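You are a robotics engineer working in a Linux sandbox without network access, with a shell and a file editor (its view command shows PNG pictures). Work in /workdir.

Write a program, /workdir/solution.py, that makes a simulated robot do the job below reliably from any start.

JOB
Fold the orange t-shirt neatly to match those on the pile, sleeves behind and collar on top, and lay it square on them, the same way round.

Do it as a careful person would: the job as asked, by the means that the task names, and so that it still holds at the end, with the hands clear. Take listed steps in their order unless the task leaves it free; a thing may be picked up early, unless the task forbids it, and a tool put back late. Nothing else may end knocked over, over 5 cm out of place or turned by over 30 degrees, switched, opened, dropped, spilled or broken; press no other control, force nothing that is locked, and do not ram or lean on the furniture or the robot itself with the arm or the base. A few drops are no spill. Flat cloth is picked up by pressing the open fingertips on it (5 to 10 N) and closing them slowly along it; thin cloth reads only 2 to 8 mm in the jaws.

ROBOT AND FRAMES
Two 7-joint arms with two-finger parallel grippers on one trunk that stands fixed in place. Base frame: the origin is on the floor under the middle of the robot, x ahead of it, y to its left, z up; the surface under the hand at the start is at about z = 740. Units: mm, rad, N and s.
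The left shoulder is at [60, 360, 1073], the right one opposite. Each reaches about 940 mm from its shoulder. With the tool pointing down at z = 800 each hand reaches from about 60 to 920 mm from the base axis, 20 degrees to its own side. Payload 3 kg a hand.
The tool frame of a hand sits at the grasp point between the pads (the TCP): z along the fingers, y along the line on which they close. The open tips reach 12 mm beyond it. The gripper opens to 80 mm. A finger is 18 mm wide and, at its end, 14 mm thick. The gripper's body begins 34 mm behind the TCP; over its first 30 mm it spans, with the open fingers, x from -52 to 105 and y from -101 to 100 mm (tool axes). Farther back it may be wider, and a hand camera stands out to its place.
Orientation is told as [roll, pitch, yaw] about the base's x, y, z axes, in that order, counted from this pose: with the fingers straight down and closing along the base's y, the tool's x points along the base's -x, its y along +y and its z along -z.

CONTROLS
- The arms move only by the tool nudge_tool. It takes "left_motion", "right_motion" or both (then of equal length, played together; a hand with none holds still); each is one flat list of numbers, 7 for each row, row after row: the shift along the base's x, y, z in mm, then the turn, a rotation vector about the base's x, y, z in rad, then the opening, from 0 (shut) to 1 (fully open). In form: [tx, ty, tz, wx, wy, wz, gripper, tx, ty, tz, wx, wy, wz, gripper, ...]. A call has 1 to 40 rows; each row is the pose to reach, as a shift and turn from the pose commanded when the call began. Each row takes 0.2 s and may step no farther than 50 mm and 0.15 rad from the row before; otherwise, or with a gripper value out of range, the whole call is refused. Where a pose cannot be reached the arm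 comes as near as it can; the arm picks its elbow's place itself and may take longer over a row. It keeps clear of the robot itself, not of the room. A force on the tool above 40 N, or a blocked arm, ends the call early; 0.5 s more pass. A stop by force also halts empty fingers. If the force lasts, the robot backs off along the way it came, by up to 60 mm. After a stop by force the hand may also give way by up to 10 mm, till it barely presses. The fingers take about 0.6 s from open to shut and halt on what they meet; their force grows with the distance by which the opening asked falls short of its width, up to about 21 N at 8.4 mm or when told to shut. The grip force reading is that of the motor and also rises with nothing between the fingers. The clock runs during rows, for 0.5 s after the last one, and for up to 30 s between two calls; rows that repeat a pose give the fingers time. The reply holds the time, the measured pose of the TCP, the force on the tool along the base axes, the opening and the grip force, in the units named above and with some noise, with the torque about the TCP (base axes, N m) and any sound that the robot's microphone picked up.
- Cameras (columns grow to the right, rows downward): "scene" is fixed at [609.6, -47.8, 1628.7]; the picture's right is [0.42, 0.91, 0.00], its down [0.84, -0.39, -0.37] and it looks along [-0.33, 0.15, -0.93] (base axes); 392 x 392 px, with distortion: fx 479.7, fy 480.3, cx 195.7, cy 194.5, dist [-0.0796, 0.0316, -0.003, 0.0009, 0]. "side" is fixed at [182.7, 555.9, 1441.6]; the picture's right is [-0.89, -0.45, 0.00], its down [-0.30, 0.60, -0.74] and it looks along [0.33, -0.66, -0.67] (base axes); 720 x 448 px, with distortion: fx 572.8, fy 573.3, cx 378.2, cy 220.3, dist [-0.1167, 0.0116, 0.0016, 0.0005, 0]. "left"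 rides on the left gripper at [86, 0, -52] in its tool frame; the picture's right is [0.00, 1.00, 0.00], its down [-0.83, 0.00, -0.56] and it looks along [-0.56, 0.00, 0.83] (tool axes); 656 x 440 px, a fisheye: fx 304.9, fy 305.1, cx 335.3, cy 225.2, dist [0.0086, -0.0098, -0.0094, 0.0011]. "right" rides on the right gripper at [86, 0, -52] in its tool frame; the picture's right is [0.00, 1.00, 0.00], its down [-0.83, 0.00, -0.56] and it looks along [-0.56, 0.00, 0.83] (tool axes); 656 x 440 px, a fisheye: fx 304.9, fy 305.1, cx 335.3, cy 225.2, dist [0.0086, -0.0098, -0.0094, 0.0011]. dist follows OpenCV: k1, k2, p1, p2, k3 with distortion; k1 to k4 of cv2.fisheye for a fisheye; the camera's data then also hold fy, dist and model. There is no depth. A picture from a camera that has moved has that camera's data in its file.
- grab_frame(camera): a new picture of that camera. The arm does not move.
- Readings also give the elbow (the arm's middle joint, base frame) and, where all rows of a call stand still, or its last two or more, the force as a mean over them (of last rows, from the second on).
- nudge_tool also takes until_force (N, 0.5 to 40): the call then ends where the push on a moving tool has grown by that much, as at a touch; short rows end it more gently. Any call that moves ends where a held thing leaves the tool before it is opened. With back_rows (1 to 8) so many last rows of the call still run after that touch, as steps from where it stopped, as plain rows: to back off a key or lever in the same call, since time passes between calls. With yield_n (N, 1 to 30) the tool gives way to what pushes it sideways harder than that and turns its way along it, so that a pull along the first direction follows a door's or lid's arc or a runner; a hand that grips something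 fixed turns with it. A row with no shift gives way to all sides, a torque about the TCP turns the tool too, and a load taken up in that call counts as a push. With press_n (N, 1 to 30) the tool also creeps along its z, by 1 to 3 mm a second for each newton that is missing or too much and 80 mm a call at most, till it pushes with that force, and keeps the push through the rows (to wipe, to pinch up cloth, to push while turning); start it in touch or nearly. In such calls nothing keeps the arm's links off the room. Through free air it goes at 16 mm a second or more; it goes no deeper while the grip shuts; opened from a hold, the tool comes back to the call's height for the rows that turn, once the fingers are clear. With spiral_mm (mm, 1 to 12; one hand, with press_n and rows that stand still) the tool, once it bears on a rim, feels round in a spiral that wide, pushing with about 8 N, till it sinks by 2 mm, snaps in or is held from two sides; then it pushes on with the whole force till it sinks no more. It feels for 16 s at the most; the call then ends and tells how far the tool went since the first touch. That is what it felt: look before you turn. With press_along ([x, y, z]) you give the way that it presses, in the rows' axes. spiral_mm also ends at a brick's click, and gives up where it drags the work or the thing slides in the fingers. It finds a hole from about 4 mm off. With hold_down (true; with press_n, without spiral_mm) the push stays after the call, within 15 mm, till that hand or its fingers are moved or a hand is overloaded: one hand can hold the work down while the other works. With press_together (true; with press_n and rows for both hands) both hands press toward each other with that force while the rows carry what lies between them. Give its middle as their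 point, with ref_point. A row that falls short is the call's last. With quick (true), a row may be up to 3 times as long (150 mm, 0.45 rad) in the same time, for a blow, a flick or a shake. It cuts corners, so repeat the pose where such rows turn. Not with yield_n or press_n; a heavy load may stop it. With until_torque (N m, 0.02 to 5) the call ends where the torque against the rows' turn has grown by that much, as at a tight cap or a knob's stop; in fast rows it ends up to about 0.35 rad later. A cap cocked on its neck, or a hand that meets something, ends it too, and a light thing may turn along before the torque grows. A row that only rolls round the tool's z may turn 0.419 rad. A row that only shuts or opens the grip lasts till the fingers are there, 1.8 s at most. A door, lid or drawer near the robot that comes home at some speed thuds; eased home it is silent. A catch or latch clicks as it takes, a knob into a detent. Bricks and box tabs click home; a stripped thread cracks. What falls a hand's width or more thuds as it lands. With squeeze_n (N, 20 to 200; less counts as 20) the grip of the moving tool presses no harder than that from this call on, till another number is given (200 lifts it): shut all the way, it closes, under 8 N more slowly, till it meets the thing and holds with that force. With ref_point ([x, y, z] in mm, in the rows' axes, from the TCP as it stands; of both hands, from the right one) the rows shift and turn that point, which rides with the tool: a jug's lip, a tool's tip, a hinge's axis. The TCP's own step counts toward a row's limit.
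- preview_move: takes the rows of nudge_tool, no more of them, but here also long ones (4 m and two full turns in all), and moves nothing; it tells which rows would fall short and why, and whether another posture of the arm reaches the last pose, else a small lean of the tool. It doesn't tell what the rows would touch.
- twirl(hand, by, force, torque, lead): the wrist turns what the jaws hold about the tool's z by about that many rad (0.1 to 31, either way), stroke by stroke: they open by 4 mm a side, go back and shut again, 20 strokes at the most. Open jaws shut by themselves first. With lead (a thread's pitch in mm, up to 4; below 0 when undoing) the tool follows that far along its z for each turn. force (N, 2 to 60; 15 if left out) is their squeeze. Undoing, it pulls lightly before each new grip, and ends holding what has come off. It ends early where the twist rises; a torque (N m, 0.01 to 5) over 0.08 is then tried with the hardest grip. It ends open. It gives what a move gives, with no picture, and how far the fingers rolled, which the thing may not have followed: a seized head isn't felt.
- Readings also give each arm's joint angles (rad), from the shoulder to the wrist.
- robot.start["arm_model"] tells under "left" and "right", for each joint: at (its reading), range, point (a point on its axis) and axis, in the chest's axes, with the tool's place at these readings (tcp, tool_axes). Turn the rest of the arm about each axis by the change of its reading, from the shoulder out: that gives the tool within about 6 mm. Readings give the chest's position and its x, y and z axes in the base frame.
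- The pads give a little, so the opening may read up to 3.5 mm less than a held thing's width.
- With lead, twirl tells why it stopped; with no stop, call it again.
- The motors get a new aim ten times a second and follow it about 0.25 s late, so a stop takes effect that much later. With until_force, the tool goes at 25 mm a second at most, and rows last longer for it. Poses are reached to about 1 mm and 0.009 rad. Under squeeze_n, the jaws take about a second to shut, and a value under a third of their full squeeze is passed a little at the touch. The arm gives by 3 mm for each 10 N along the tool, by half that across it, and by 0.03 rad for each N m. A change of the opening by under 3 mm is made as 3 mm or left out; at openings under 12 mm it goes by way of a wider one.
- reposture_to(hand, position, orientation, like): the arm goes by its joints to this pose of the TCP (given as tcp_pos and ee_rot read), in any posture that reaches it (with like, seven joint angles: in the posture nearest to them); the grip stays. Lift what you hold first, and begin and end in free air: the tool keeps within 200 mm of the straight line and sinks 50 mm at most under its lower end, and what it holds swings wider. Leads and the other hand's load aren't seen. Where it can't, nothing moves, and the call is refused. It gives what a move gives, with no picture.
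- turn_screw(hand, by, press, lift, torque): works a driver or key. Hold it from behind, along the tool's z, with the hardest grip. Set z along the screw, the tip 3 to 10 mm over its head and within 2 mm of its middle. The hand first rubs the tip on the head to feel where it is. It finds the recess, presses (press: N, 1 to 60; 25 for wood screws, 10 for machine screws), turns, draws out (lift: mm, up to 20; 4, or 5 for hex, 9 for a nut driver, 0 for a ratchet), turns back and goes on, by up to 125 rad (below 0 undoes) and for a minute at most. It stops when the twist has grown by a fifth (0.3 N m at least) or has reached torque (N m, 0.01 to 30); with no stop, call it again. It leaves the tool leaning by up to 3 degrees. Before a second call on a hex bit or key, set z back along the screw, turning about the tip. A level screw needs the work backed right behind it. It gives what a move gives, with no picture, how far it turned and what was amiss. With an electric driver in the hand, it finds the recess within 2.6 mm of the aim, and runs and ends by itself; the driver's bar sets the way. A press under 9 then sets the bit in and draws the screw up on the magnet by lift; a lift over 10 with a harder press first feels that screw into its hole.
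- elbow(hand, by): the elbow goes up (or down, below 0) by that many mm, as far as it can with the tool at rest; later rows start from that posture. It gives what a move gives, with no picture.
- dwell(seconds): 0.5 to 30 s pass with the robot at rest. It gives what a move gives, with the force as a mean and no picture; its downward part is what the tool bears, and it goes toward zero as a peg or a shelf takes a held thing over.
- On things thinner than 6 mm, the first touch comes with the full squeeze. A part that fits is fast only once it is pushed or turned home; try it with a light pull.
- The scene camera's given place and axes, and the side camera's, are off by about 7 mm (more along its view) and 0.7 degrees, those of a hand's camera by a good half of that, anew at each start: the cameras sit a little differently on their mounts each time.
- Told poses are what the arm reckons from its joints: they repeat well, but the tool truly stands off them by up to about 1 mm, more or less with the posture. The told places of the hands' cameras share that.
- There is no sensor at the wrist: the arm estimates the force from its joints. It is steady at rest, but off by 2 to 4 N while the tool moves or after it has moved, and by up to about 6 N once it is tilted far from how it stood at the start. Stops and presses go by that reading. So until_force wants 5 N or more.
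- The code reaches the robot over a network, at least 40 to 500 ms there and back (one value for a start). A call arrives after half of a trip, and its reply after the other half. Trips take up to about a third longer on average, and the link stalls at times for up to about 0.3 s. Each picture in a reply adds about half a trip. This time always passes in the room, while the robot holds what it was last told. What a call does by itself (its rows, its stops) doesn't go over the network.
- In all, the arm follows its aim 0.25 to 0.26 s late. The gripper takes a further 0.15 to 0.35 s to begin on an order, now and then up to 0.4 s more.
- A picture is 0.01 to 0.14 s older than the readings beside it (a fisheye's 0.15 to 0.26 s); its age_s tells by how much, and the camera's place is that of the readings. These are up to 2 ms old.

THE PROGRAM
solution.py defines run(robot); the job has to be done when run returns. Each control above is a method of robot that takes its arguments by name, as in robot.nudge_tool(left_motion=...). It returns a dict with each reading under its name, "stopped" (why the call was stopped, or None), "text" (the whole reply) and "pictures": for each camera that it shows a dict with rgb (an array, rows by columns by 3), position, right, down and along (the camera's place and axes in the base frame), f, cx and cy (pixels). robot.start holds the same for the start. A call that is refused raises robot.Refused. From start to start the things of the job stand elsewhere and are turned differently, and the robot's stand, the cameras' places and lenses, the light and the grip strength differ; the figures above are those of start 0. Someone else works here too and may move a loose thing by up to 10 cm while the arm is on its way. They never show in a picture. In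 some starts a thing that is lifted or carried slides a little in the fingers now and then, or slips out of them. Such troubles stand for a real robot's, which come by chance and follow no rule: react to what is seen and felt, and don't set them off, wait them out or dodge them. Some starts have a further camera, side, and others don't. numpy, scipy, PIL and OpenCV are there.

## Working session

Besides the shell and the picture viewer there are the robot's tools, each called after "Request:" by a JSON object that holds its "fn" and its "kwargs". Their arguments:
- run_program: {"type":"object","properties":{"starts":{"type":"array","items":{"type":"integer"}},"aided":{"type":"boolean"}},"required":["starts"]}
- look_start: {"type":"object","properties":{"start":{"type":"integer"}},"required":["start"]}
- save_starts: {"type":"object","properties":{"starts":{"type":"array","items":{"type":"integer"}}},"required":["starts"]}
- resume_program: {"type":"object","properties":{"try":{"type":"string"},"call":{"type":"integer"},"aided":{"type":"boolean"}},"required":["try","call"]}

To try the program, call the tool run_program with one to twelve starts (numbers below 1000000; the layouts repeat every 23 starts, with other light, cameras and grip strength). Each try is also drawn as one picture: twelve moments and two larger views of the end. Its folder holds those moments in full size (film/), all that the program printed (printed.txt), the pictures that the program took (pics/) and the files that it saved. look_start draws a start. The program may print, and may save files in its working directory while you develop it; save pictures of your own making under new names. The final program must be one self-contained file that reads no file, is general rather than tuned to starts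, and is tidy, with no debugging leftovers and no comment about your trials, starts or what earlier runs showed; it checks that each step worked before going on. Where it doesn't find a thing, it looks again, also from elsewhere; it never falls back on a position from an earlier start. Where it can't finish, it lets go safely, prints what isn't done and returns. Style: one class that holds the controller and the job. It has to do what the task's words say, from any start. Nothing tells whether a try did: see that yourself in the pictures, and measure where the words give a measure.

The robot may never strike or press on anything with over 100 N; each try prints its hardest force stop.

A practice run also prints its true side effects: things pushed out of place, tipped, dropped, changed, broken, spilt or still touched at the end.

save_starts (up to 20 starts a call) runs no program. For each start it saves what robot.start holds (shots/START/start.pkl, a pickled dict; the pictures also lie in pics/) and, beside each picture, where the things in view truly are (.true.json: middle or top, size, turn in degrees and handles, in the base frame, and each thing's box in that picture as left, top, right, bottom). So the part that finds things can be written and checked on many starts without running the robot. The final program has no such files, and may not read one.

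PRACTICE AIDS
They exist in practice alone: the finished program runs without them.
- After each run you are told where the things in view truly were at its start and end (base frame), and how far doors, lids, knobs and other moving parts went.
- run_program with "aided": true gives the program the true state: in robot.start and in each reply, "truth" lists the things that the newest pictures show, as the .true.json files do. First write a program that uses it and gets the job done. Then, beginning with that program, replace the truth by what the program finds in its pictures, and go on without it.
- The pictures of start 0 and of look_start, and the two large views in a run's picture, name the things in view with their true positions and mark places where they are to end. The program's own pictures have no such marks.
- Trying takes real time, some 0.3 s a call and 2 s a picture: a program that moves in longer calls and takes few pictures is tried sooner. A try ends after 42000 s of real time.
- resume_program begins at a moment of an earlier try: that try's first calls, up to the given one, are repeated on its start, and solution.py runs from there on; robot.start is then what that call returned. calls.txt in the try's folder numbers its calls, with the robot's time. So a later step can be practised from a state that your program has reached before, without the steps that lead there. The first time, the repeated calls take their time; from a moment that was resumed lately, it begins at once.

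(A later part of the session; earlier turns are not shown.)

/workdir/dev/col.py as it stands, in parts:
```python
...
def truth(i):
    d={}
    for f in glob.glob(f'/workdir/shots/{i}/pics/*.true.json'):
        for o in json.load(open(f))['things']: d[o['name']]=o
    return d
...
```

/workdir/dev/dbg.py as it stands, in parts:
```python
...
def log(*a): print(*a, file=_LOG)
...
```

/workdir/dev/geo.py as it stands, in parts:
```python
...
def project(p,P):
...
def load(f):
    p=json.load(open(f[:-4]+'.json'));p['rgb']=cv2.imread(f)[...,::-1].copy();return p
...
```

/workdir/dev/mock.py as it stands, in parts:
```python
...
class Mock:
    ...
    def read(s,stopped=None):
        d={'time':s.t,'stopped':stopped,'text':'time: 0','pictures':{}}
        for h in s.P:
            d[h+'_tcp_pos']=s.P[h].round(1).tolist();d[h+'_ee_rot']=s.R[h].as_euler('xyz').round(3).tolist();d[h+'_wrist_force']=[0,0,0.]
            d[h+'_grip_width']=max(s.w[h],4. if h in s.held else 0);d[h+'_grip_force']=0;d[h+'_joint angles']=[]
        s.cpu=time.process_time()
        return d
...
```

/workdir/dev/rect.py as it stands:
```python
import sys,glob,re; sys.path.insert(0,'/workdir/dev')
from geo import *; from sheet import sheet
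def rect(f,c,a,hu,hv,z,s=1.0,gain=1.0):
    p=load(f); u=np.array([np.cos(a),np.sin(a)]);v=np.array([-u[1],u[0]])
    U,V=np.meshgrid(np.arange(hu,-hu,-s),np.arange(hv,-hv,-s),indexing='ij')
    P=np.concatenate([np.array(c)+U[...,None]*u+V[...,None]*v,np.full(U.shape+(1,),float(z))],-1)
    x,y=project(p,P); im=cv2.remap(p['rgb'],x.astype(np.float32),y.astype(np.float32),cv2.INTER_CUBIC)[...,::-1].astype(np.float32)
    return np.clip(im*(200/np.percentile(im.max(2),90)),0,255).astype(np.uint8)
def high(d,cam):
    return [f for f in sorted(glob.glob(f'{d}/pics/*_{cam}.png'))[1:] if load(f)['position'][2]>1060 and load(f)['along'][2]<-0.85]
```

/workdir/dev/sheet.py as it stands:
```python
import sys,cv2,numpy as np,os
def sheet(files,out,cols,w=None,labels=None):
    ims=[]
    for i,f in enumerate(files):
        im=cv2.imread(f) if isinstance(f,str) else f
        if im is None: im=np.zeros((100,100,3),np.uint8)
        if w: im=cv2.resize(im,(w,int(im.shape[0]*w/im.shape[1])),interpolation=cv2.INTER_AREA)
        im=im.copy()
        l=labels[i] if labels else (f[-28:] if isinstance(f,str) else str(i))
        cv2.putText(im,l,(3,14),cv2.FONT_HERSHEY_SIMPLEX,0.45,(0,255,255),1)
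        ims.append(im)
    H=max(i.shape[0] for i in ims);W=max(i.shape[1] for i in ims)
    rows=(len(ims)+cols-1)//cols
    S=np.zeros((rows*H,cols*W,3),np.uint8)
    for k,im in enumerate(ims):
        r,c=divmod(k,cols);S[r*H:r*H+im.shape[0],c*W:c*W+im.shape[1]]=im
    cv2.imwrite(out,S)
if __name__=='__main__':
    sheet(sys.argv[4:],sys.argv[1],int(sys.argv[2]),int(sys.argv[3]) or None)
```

View /tmp/a.png

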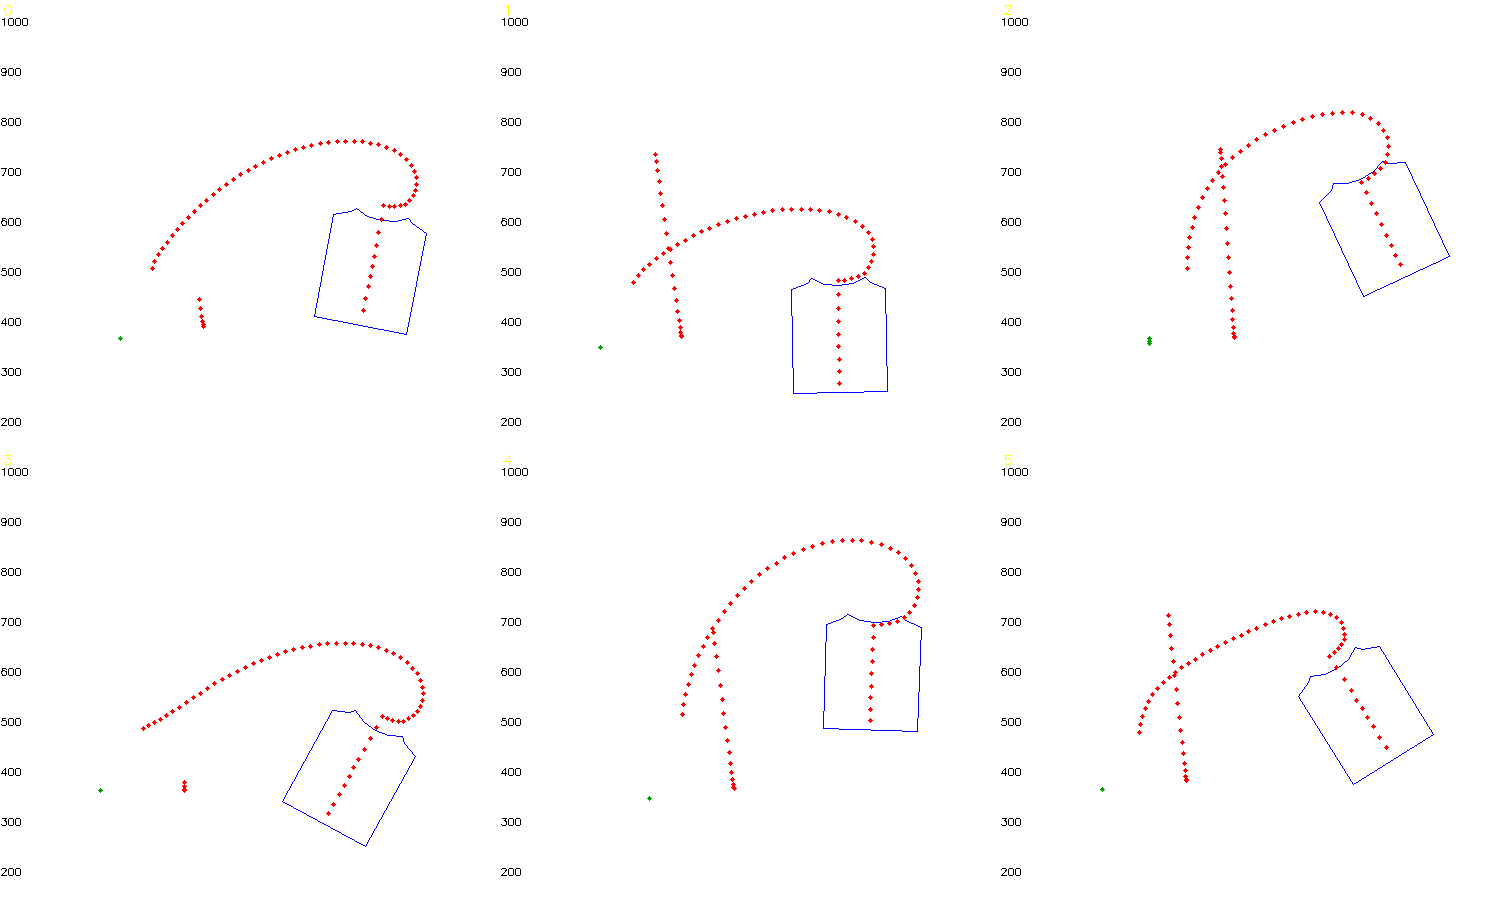

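Request:
{"fn": "run_program", "kwargs": {"starts": [0,1,3,11,8,12,17,18,19,22,6,21], "aided": true}}

```text
start 0: the program ran to its end; ended at 142 s after 84 calls; force stops 0; side effects: none; picture: runs/009_start0/film.png
truly, at the start (base frame, mm): orange t-shirt middle [500.0, 109.0, 742.0], its own corners (two of the hem, then the upper outer ends) [[263.0, -50.0, 742.0], [274.0, 283.0, 742.0], [623.0, 358.0, 743.0], [607.0, -147.0, 743.0]], the middle of its top edge [703.0, 103.0, 742.0], 100% lying open; folded blue t-shirt middle [467.0, -339.0, 771.0], turned -69.0 degrees; folded green t-shirt middle [476.0, -331.0, 750.0], turned -71.0 degrees
truly, at the end (base frame, mm): orange t-shirt middle [473.0, -342.0, 794.0], its own corners (two of the hem, then the upper outer ends) [[522.0, -252.0, 786.0], [563.0, -358.0, 785.0], [502.0, -279.0, 810.0], [533.0, -359.0, 791.0]], the middle of its top edge [579.0, -291.0, 763.0], 29% lying open; folded blue t-shirt middle [465.0, -340.0, 771.0], turned -69.0 degrees; folded green t-shirt middle [476.0, -331.0, 750.0], turned -71.0 degrees

start 1: the program ran to its end; ended at 147 s after 87 calls; force stops 0; side effects: none; picture: runs/009_start1/film.png
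truly, at the start (base frame, mm): orange t-shirt middle [594.0, 85.0, 742.0], its own corners (two of the hem, then the upper outer ends) [[388.0, -112.0, 742.0], [342.0, 218.0, 742.0], [672.0, 351.0, 743.0], [743.0, -149.0, 743.0]], the middle of its top edge [795.0, 113.0, 742.0], 100% lying open; folded blue t-shirt middle [568.0, -337.0, 771.0], turned -92.0 degrees; folded green t-shirt middle [578.0, -336.0, 750.0], turned -95.0 degrees
truly, at the end (base frame, mm): orange t-shirt middle [570.0, -345.0, 798.0], its own corners (two of the hem, then the upper outer ends) [[661.0, -306.0, 783.0], [648.0, -384.0, 789.0], [607.0, -284.0, 800.0], [612.0, -382.0, 797.0]], the middle of its top edge [682.0, -330.0, 776.0], 25% lying open; folded blue t-shirt middle [560.0, -335.0, 771.0], turned -90.0 degrees; folded green t-shirt middle [577.0, -336.0, 750.0], turned -95.0 degrees

start 3: the program ran to its end; ended at 102 s after 54 calls; force stops 0; side effects: none; picture: runs/009_start3/film.png
truly, at the start (base frame, mm): orange t-shirt middle [553.0, -1.0, 742.0], its own corners (two of the hem, then the upper outer ends) [[349.0, -201.0, 742.0], [299.0, 129.0, 742.0], [628.0, 266.0, 743.0], [705.0, -233.0, 743.0]], the middle of its top edge [753.0, 30.0, 742.0], 100% lying open; folded blue t-shirt middle [511.0, -443.0, 771.0], turned -101.0 degrees; folded green t-shirt middle [521.0, -445.0, 750.0], turned -104.0 degrees
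truly, at the end (base frame, mm): orange t-shirt middle [467.0, -16.0, 753.0], its own corners (two of the hem, then the upper outer ends) [[358.0, -68.0, 757.0], [346.0, -6.0, 758.0], [491.0, -37.0, 766.0], [445.0, -71.0, 749.0]], the middle of its top edge [372.0, -27.0, 754.0], 29% lying open; folded green t-shirt middle [521.0, -445.0, 750.0], turned -104.0 degrees; folded blue t-shirt middle [511.0, -443.0, 771.0], turned -101.0 degrees
FAILED Trouble('the cloth has moved')

start 11: the program ran to its end; ended at 99 s after 56 calls; force stops 0; side effects: none; picture: runs/009_start11/film.png
truly, at the start (base frame, mm): orange t-shirt middle [498.0, 36.0, 742.0], its own corners (two of the hem, then the upper outer ends) [[294.0, -164.0, 742.0], [244.0, 166.0, 742.0], [573.0, 303.0, 743.0], [650.0, -196.0, 743.0]], the middle of its top edge [698.0, 67.0, 742.0], 100% lying open; folded blue t-shirt middle [379.0, -379.0, 771.0], turned -89.0 degrees; folded green t-shirt middle [389.0, -375.0, 750.0], turned -91.0 degrees
truly, at the end (base frame, mm): orange t-shirt middle [456.0, 22.0, 752.0], its own corners (two of the hem, then the upper outer ends) [[343.0, -28.0, 754.0], [335.0, 32.0, 758.0], [452.0, -35.0, 758.0], [463.0, 51.0, 754.0]], the middle of its top edge [369.0, 10.0, 749.0], 27% lying open; folded green t-shirt middle [389.0, -375.0, 750.0], turned -91.0 degrees; folded blue t-shirt middle [379.0, -379.0, 771.0], turned -89.0 degrees
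FAILED Trouble('the cloth has moved')

start 8: the program ran to its end; ended at 115 s after 55 calls; force stops 0; side effects: none; picture: runs/009_start8/film.png
truly, at the start (base frame, mm): orange t-shirt middle [569.0, -68.0, 742.0], its own corners (two of the hem, then the upper outer ends) [[352.0, -253.0, 742.0], [325.0, 79.0, 742.0], [663.0, 192.0, 743.0], [704.0, -311.0, 743.0]], the middle of its top edge [771.0, -52.0, 742.0], 100% lying open; folded blue t-shirt middle [601.0, -464.0, 771.0], turned -65.0 degrees; folded green t-shirt middle [608.0, -458.0, 750.0], turned -68.0 degrees
truly, at the end (base frame, mm): orange t-shirt middle [465.0, -74.0, 752.0], its own corners (two of the hem, then the upper outer ends) [[344.0, -108.0, 757.0], [340.0, -50.0, 758.0], [474.0, -138.0, 755.0], [455.0, -32.0, 751.0]], the middle of its top edge [373.0, -72.0, 754.0], 28% lying open; folded green t-shirt middle [608.0, -458.0, 750.0], turned -68.0 degrees; folded blue t-shirt middle [601.0, -464.0, 771.0], turned -65.0 degrees
FAILED Trouble('the cloth has moved')

start 12: the program ran to its end; ended at 154 s after 75 calls; force stops 0; side effects: none; picture: runs/009_start12/film.png
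truly, at the start (base frame, mm): orange t-shirt middle [505.0, 12.0, 742.0], its own corners (two of the hem, then the upper outer ends) [[275.0, -157.0, 742.0], [272.0, 176.0, 742.0], [617.0, 266.0, 743.0], [623.0, -239.0, 743.0]], the middle of its top edge [708.0, 14.0, 742.0], 100% lying open; folded blue t-shirt middle [402.0, -403.0, 771.0], turned -119.0 degrees; folded green t-shirt middle [410.0, -399.0, 750.0], turned -121.0 degrees
truly, at the end (base frame, mm): orange t-shirt middle [393.0, -408.0, 797.0], its own corners (two of the hem, then the upper outer ends) [[523.0, -418.0, 790.0], [491.0, -484.0, 799.0], [423.0, -373.0, 819.0], [428.0, -378.0, 802.0]], the middle of its top edge [469.0, -440.0, 803.0], 25% lying open; folded blue t-shirt middle [401.0, -403.0, 771.0], turned -119.0 degrees; folded green t-shirt middle [410.0, -399.0, 750.0], turned -121.0 degrees

start 17: the program ran to its end; ended at 111 s after 54 calls; force stops 0; side effects: none; picture: runs/009_start17/film.png
truly, at the start (base frame, mm): orange t-shirt middle [542.0, 16.0, 742.0], its own corners (two of the hem, then the upper outer ends) [[377.0, -216.0, 742.0], [269.0, 99.0, 742.0], [569.0, 292.0, 743.0], [732.0, -185.0, 743.0]], the middle of its top edge [734.0, 82.0, 742.0], 100% lying open; folded blue t-shirt middle [376.0, -429.0, 771.0], turned -75.0 degrees; folded green t-shirt middle [386.0, -417.0, 750.0], turned -78.0 degrees
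truly, at the end (base frame, mm): orange t-shirt middle [463.0, -2.0, 752.0], its own corners (two of the hem, then the upper outer ends) [[351.0, -66.0, 758.0], [332.0, -9.0, 757.0], [487.0, -59.0, 755.0], [450.0, 51.0, 749.0]], the middle of its top edge [381.0, -35.0, 751.0], 29% lying open
FAILED Trouble('the cloth has moved')

start 18: the program ran to its end; ended at 140 s after 70 calls; force stops 0; side effects: none; picture: runs/009_start18/film.png
truly, at the start (base frame, mm): orange t-shirt middle [573.0, -57.0, 742.0], its own corners (two of the hem, then the upper outer ends) [[367.0, -254.0, 742.0], [320.0, 75.0, 742.0], [651.0, 209.0, 743.0], [722.0, -291.0, 743.0]], the middle of its top edge [774.0, -28.0, 742.0], 100% lying open; folded blue t-shirt middle [605.0, -445.0, 771.0], turned -92.0 degrees; folded green t-shirt middle [615.0, -444.0, 750.0], turned -95.0 degrees
truly, at the end (base frame, mm): orange t-shirt middle [604.0, -451.0, 798.0], its own corners (two of the hem, then the upper outer ends) [[720.0, -389.0, 783.0], [721.0, -471.0, 801.0], [621.0, -396.0, 810.0], [563.0, -419.0, 804.0]], the middle of its top edge [691.0, -436.0, 806.0], 23% lying open; folded blue t-shirt middle [601.0, -444.0, 771.0], turned -91.0 degrees; folded green t-shirt middle [614.0, -443.0, 750.0], turned -94.0 degrees

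start 19: the program ran to its end; ended at 145 s after 68 calls; force stops 0; side effects: none; picture: runs/009_start19/film.png
truly, at the start (base frame, mm): orange t-shirt middle [503.0, 24.0, 742.0], its own corners (two of the hem, then the upper outer ends) [[291.0, -167.0, 742.0], [255.0, 164.0, 742.0], [590.0, 287.0, 743.0], [645.0, -215.0, 743.0]], the middle of its top edge [705.0, 46.0, 742.0], 100% lying open; folded blue t-shirt middle [529.0, -427.0, 771.0], turned -58.0 degrees; folded green t-shirt middle [534.0, -421.0, 750.0], turned -61.0 degrees
truly, at the end (base frame, mm): orange t-shirt middle [524.0, -431.0, 799.0], its own corners (two of the hem, then the upper outer ends) [[613.0, -344.0, 806.0], [626.0, -376.0, 801.0], [499.0, -378.0, 809.0], [510.0, -385.0, 795.0]], the middle of its top edge [597.0, -384.0, 823.0], 22% lying open; folded blue t-shirt middle [529.0, -427.0, 771.0], turned -58.0 degrees; folded green t-shirt middle [534.0, -421.0, 750.0], turned -61.0 degrees

start 22: the program ran to its end; ended at 74 s after 38 calls; force stops 0; side effects: none; picture: runs/009_start22/film.png
truly, at the start (base frame, mm): orange t-shirt middle [552.0, 154.0, 742.0], its own corners (two of the hem, then the upper outer ends) [[312.0, 0.0, 742.0], [330.0, 333.0, 742.0], [681.0, 399.0, 743.0], [653.0, -105.0, 743.0]], the middle of its top edge [755.0, 142.0, 742.0], 100% lying open; folded blue t-shirt middle [567.0, -346.0, 771.0], turned -100.0 degrees; folded green t-shirt middle [577.0, -348.0, 750.0], turned -103.0 degrees
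truly, at the end (base frame, mm): orange t-shirt middle [545.0, 153.0, 747.0], its own corners (two of the hem, then the upper outer ends) [[315.0, 121.0, 758.0], [325.0, 177.0, 758.0], [662.0, 104.0, 745.0], [660.0, 188.0, 765.0]], the middle of its top edge [746.0, 149.0, 742.0], 54% lying open
FAILED Trouble("stopped in row 1 (left hand): the arm was blocked (arm near the robot's body); the commanded pose is now the measured one")

start 6: the program ran to its end; ended at 158 s after 87 calls; force stops 0; side effects: none; picture: runs/009_start6/film.png
truly, at the start (base frame, mm): orange t-shirt middle [549.0, 120.0, 742.0], its own corners (two of the hem, then the upper outer ends) [[316.0, -44.0, 742.0], [319.0, 289.0, 742.0], [666.0, 372.0, 743.0], [662.0, -133.0, 743.0]], the middle of its top edge [752.0, 118.0, 742.0], 100% lying open; folded blue t-shirt middle [399.0, -344.0, 771.0], turned -78.0 degrees; folded green t-shirt middle [410.0, -332.0, 750.0], turned -81.0 degrees
truly, at the end (base frame, mm): orange t-shirt middle [402.0, -361.0, 796.0], its own corners (two of the hem, then the upper outer ends) [[476.0, -316.0, 783.0], [478.0, -375.0, 792.0], [429.0, -294.0, 795.0], [446.0, -410.0, 793.0]], the middle of its top edge [518.0, -336.0, 770.0], 25% lying open; folded blue t-shirt middle [392.0, -344.0, 771.0], turned -75.0 degrees; folded green t-shirt middle [409.0, -332.0, 750.0], turned -80.0 degrees

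start 21: the program ran to its end; ended at 142 s after 72 calls; force stops 0; side effects: none; picture: runs/009_start21/film.png
truly, at the start (base frame, mm): orange t-shirt middle [525.0, 33.0, 742.0], its own corners (two of the hem, then the upper outer ends) [[295.0, -135.0, 742.0], [292.0, 197.0, 742.0], [638.0, 286.0, 743.0], [642.0, -218.0, 743.0]], the middle of its top edge [728.0, 35.0, 742.0], 100% lying open; folded blue t-shirt middle [426.0, -367.0, 771.0], turned -88.0 degrees; folded green t-shirt middle [436.0, -362.0, 750.0], turned -91.0 degrees
truly, at the end (base frame, mm): orange t-shirt middle [565.0, 35.0, 752.0], its own corners (two of the hem, then the upper outer ends) [[480.0, -22.0, 746.0], [484.0, 81.0, 744.0], [526.0, -21.0, 767.0], [517.0, 82.0, 750.0]], the middle of its top edge [438.0, 28.0, 742.0], 29% lying open
FAILED Trouble('the cloth has moved')
```

```bash
cd /workdir && ls runs/009_start0 && cat > dev/stage.py <<'E'
import sys; sys.path.insert(0,'/workdir/dev')
from rect import *; from col import truth
import ast
def truths(d):
    return [ast.literal_eval(l.split('TRUTH ')[1]) for l in open(d+'/log.txt') if "TRUTH {'name': 'orange" in l]
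if __name__=='__main__':
    run=sys.argv[1];k=int(sys.argv[2]);ims=[];lab=[];hu=int(sys.argv[3])
    for s in map(int,sys.argv[4:]):
        d=f'runs/{run}_start{s}';T=truths(d)
        o=truth(s%23)['orange t-shirt'];c=np.array(o['own_corners'])[:,:2];O=(c[0]+c[1])/2;ax=np.array(o['neck'][:2])-O;a=np.arctan2(ax[1],ax[0])
        F=high(d,'left')
        if len(F)>k and len(T)>k:
            ims.append(rect(F[k],T[k]['centre'][:2],a,hu,125,752,0.85 if hu>200 else 0.7));lab.append(f's{s} top {T[k]["top_z"]}')
    sheet(ims,'/tmp/a.png',min(6 if hu>200 else 4,len(ims)),None,lab)
E
python3 dev/stage.py 009 3 140 3 11 8 12 17 18 19 0 1 6 21
```

```text
calls.txt
film
film.png
log.txt
pics
printed.txt
solution.py
```

View /tmp/a.png

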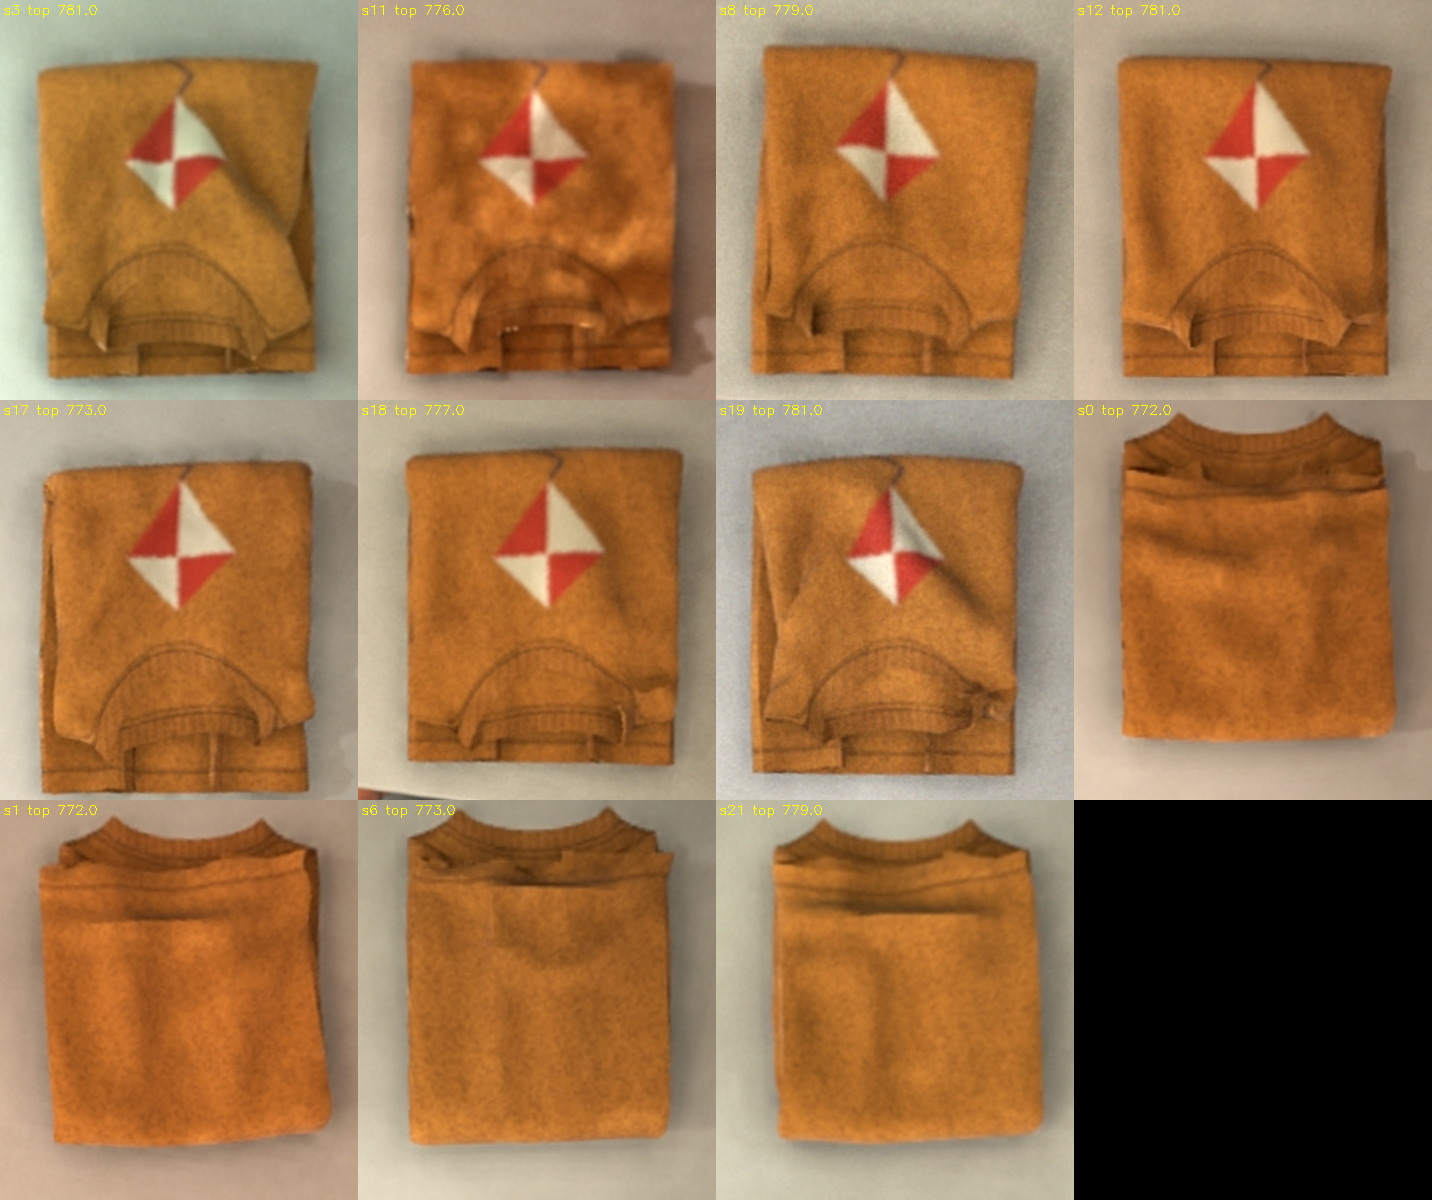

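```bash
cd /workdir && python3 - <<'E'
import sys; sys.path.insert(0,'/workdir/dev')
from stage import *
ims=[];lab=[]
for s in (12,18,19,0,1,6):
    d=f'runs/009_start{s}';b=truth(s)['folded blue t-shirt'];T=truths(d)
    L=sorted(glob.glob(d+'/pics/*_left.png'));R=sorted(glob.glob(d+'/pics/*_right.png'))
    im=rect(R[-1],b['centre'][:2],np.radians(b['yaw']+90),150,130,795,0.9);h,w=im.shape[:2]
    cv2.rectangle(im,(int(w/2-94.5/.9),int(h/2-114.5/.9)),(int(w/2+94.5/.9),int(h/2+114.5/.9)),(0,255,255),1)
    def crop(f,P,r):
        p=load(f);u,v=project(p,P);u,v=int(u),int(v);x=cv2.getRectSubPix(cv2.imread(f),(int(r*w/h),r),(u,v))[::-1,::-1]
        return cv2.resize(x,(w,h),interpolation=cv2.INTER_CUBIC)
    ims.append([im,crop(L[-3],T[-2]['centre'],130),cv2.resize(cv2.imread(R[-3])[:,140:520],(w,h))]);lab.append([f's{s} top {T[-1]["top_z"]}','towing','towing'])
    print(s,[l[:170] for l in open(d+'/log.txt') if l.startswith("{'origin")][-1].replace("'",""), open(d+'/log.txt').read().split()[-3:])
sheet([i[k] for k in range(3) for i in ims],'/tmp/a.png',6,260,[i[k] for k in range(3) for i in lab])
E
for s in 3 11 8 17 21 12; do grep drift runs/009_start$s/log.txt | tail -1; done; grep -v TRUTH runs/009_start22/log.txt | grep "^#" | tail -8 | cut -c1-270
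```

```text
12 {origin: [307.4, -370.3], angle: -25.9, length: 216.4, width: 166.9, taper: 24.3, skew: 13.2, collar: -2.2, jut: 11.9} [ 15.56024501 -13.71542206]
 ['[', '15.56024501', '-13.71542206]']
18 {origin: [519.2, -471.5], angle: 11.1, length: 209.0, width: 159.5, taper: 75.0, skew: 5.6, collar: -0.1, jut: 18.4} [ 23.6039777 -27.5282296]
 ['[', '23.6039777', '-27.5282296]']
19 {origin: [452.8, -488.1], angle: 36.8, length: 220.4, width: 150.8, taper: -20.7, skew: 8.5, collar: -1.8, jut: 6.9} [12.44386401 -9.79722353]
 ['6.9}', '[12.44386401', '-9.79722353]']
0 {origin: [379.9, -380.5], angle: 22.3, length: 214.2, width: 186.0, taper: 31.4, skew: 5.8, collar: 9.4, jut: 5.9} [13.39779228 -5.52404934]
 ['5.9}', '[13.39779228', '-5.52404934]']
1 {origin: [477.9, -368.0], angle: 10.1, length: 212.0, width: 155.6, taper: 89.7, skew: 3.2, collar: -3.3, jut: 23.6} [ 22.0855321  -30.38721277]
 ['[', '22.0855321', '-30.38721277]']
6 {origin: [307.1, -386.4], angle: 13.2, length: 219.1, width: 160.9, taper: 49.8, skew: 14.6, collar: -0.4, jut: 16.0} [ 10.47744892 -18.36502972]
 ['[', '10.47744892', '-18.36502972]']
  File "solution.py", line 384, in drift
  File "solution.py", line 384, in drift
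  File "solution.py", line 384, in drift
  File "solution.py", line 384, in drift
  File "solution.py", line 384, in drift
   drift right [-2.8 -2.1] 1.5 434
#31 t=67.4 real=2697 rows=17  | l [473.0, 205.0, 1131.1] r[0, 10, 0] Fz-1.5 w79.9 g0 j[-1.6, 0.6, 2.1, 2.1, -0.4, 1.5, 0.7] | r [475.3, -127.1, 980.6] r[0, 0, 0] Fz0.9 w80.0 g0 j[0.5, -0.1, 0.0, 2.4, 0.0, 0.8, 0.5]
#32 grab_frame {'camera': 'left'}
#33 preview every row is in reach
#34 t=72.9 real=2707 rows=19  | l [323.8, 234.6, 803.6] r[-2, 1, -92] Fz0.5 w33.6 g0 j[-0.8, 0.1, 1.1, 3.0, -0.5, 0.2, -0.8] | r [314.1, 85.3, 806.9] r[-8, -3, 89] Fz-0.5 w33.7 g0 j[0.9, 0.4, 0.1, 2.4, -0.6, 0.3, -0.0]
#35 grab_frame {'camera': 'left'}
#36 grab_frame {'camera': 'right'}
#37 preview every row is in reach
#38 t=74.3 real=2714 rows=3 stopped in row 1 (left hand): the arm was blocked (arm near the robot's body); the commanded pose is now the measured one | l [323.7, 234.6, 803.4] r[-2, 1, -92] Fz0.2 w33.6 g0 j[-0.8, 0.1, 1.1, 3.0, -0.5, 0.2, -0.8] | r [314.3, 85.7, 807.3] 
```

View /tmp/a.png

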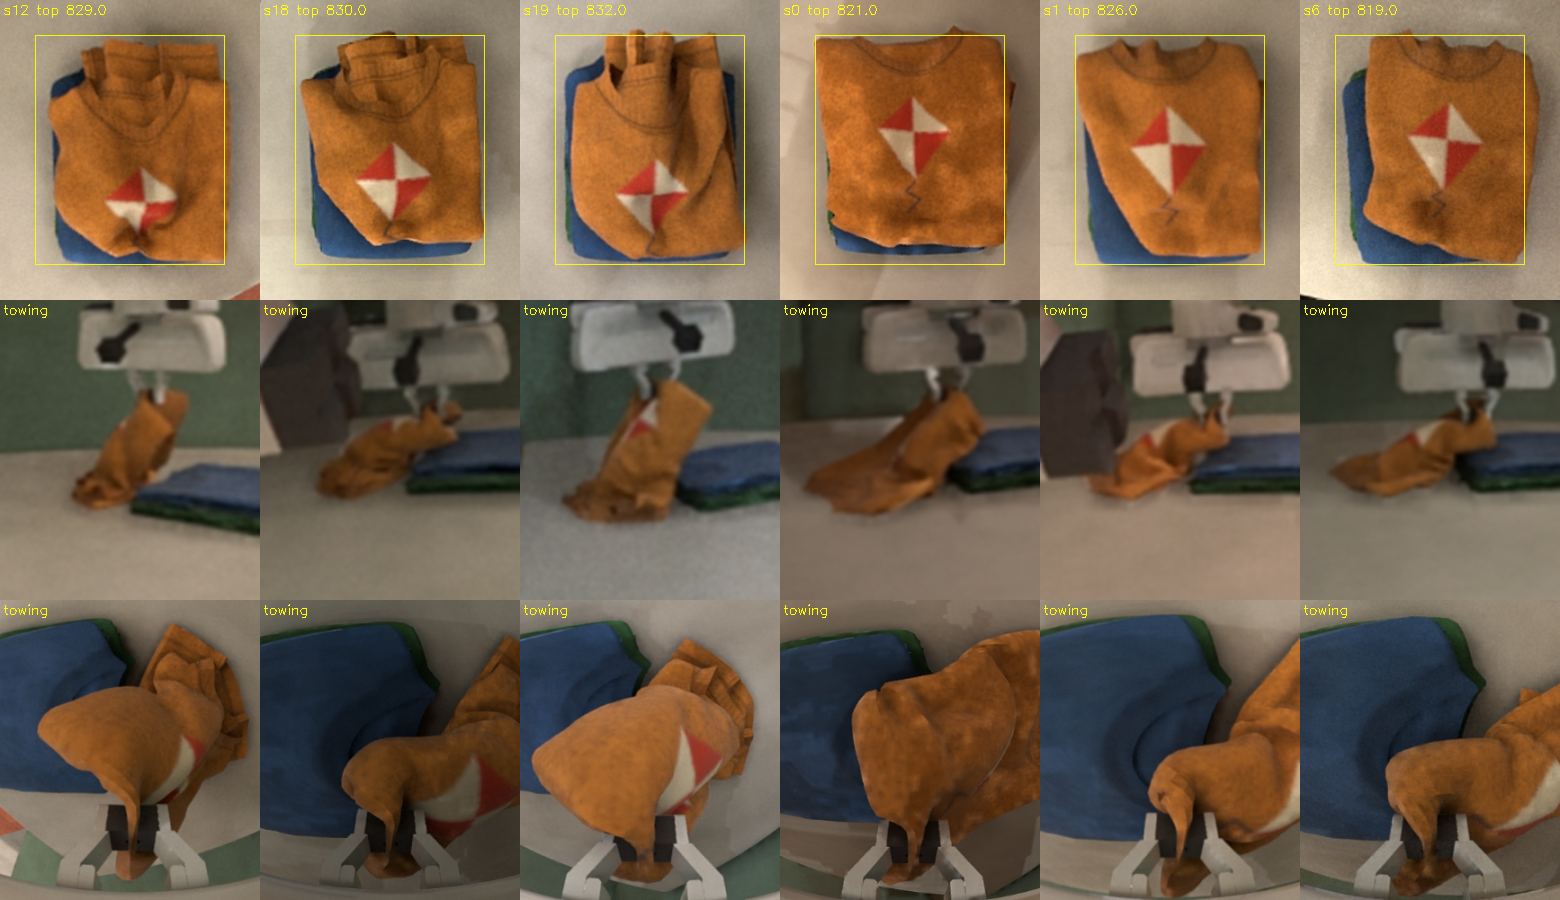

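```bash
cd /workdir && python3 - <<'E'
import sys; sys.path.insert(0,'/workdir/dev')
from stage import *
for s in (12,19,0,18,1,6):
    d=f'runs/009_start{s}';b=truth(s)['folded blue t-shirt'];T=truths(d);a=np.radians(b['yaw']+90);A=np.array([[np.cos(a),np.sin(a)],[-np.sin(a),np.cos(a)]])
    loc=lambda p:(np.round((np.array(p)[...,:2]-b['centre'][:2])@A.T)).astype(int).tolist()
    lines=open(d+'/log.txt').read().split('\n');i=[k for k,l in enumerate(lines) if "TRUTH {'name': 'orange" in l][-2]
    h=[l for l in lines[:i] if ' rows=' in l][-1];h=ast.literal_eval(h.split('| r ')[1].split(' r[')[0])
    t=T[-2];print(s,lines[0],'hand',loc(h),h[2],'centre',loc(t['centre']),'neck',loc(t['neck']),'hem',loc(t['own_corners'][:2]),'box',loc(t['corners']))
    t=T[-1];print('     end centre',loc(t['centre']),'neck',loc(t['neck']),'hem',loc(t['own_corners'][:2]),'box',loc(t['corners']))
for s in (3,11,8,17,21):
    print(s,[l.strip() for l in open(f'runs/009_start{s}/log.txt') if l.startswith('   drift')][-1])
for s in (0,1,3,11,8,12,17,18,19,22,6,21):
    L=[l for l in open(f'runs/009_start{s}/log.txt')]
    o=[ast.literal_eval(l.split('} {')[0]+'}' if '} {' in l else l) for l in L if l.startswith("{'origin")][:3]
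    w=float(re.search(r"'width': ([\d.]+)",[l for l in L if l.startswith("{'origin")][0]).group(1))+6
    print(s,'w',round(w),'crease',o[1]['creases'],'strip',{k:o[2][k] for k in ('length','width','taper','skew','collar')},sum('MISSED' in l for l in L),sum('left the tool' in l for l in L)//2)
E
python3 dev/sheet.py /tmp/a.png 3 500 $(for s in 3 11 8 17 21 12; do ls runs/009_start$s/pics/*_right.png | if [ $s = 12 ]; then tail -5 | head -1; else tail -1; fi; done)
```

```text
12 variant 5 True 140 hand [115, 3] 887.6 centre [148, -5] neck [210, 18] hem [[199, 67], [240, 5]] box [[105, -86], [258, -53], [151, 92], [60, 32]]
     end centre [-5, -9] neck [77, 0] hem [[113, 46], [117, -28]] box [[-103, -89], [122, -83], [112, 56], [-66, 67]]
19 variant 8 True 140 hand [117, 1] 889.6 centre [140, -5] neck [207, 13] hem [[199, 48], [230, -14]] box [[55, 27], [82, -73], [232, -73], [202, 47]]
     end centre [-6, -1] neck [80, 0] hem [[115, 26], [109, -8]] box [[-76, 58], [-92, -87], [123, -62], [118, 47]]
0 variant 0 False 110 hand [98, 2] 856.0 centre [147, -2] neck [263, 23] hem [[178, 78], [209, -55]] box [[68, 58], [80, -85], [274, -68], [228, 118]]
     end centre [5, -5] neck [122, 5] hem [[83, 62], [83, -52]] box [[-83, 71], [-96, -92], [118, -94], [112, 103]]
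18 variant 7 True 80 hand [84, -1] 828.6 centre [140, -6] neck [225, 27] hem [[214, 65], [246, 3]] box [[60, 23], [60, -80], [261, -56], [219, 65]]
     end centre [-1, -6] neck [86, 12] hem [[113, 60], [117, -22]] box [[-88, 29], [-92, -88], [124, -72], [71, 96]]
1 variant 1 False 80 hand [83, -1] 825.4 centre [150, -14] neck [251, 33] hem [[185, 64], [227, -42]] box [[70, 19], [71, -86], [279, -54], [193, 102]]
     end centre [2, -8] neck [114, 11] hem [[92, 34], [82, -44]] box [[-90, 30], [-100, -89], [117, -79], [102, 100]]
6 variant 10 False 80 hand [81, 0] 828.0 centre [139, -18] neck [257, 4] hem [[199, 28], [205, -36]] box [[69, 30], [47, -71], [256, -85], [252, 59]]
     end centre [-1, -17] neck [118, -17] hem [[81, 11], [71, -47]] box [[-65, 67], [-113, -82], [106, -105], [123, 64]]
3 drift right [-4.3 -5. ] 56.0 590
11 drift right [-11.2   9.7] 46.1 622
8 drift right [-8.8  4. ] 53.8 570
17 drift right [-4.3  1.2] 49.5 635
21 drift right [-3.5  5.3] 6.1 388Traceback (most recent call last):
  File "<stdin>", line 14, in <module>
    return _convert(node_or_string)
    return _convert_signed_num(node)
    return _convert_num(node)
    _raise_malformed_node(node)
    ~~~~~~~~~~~~~~~~~~~~~^^^^^^
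    raise ValueError(msg + f': {node!r}')
ValueError: malformed node or string on line 1: <ast.Subscript object at 0x7fae905f4990>
```

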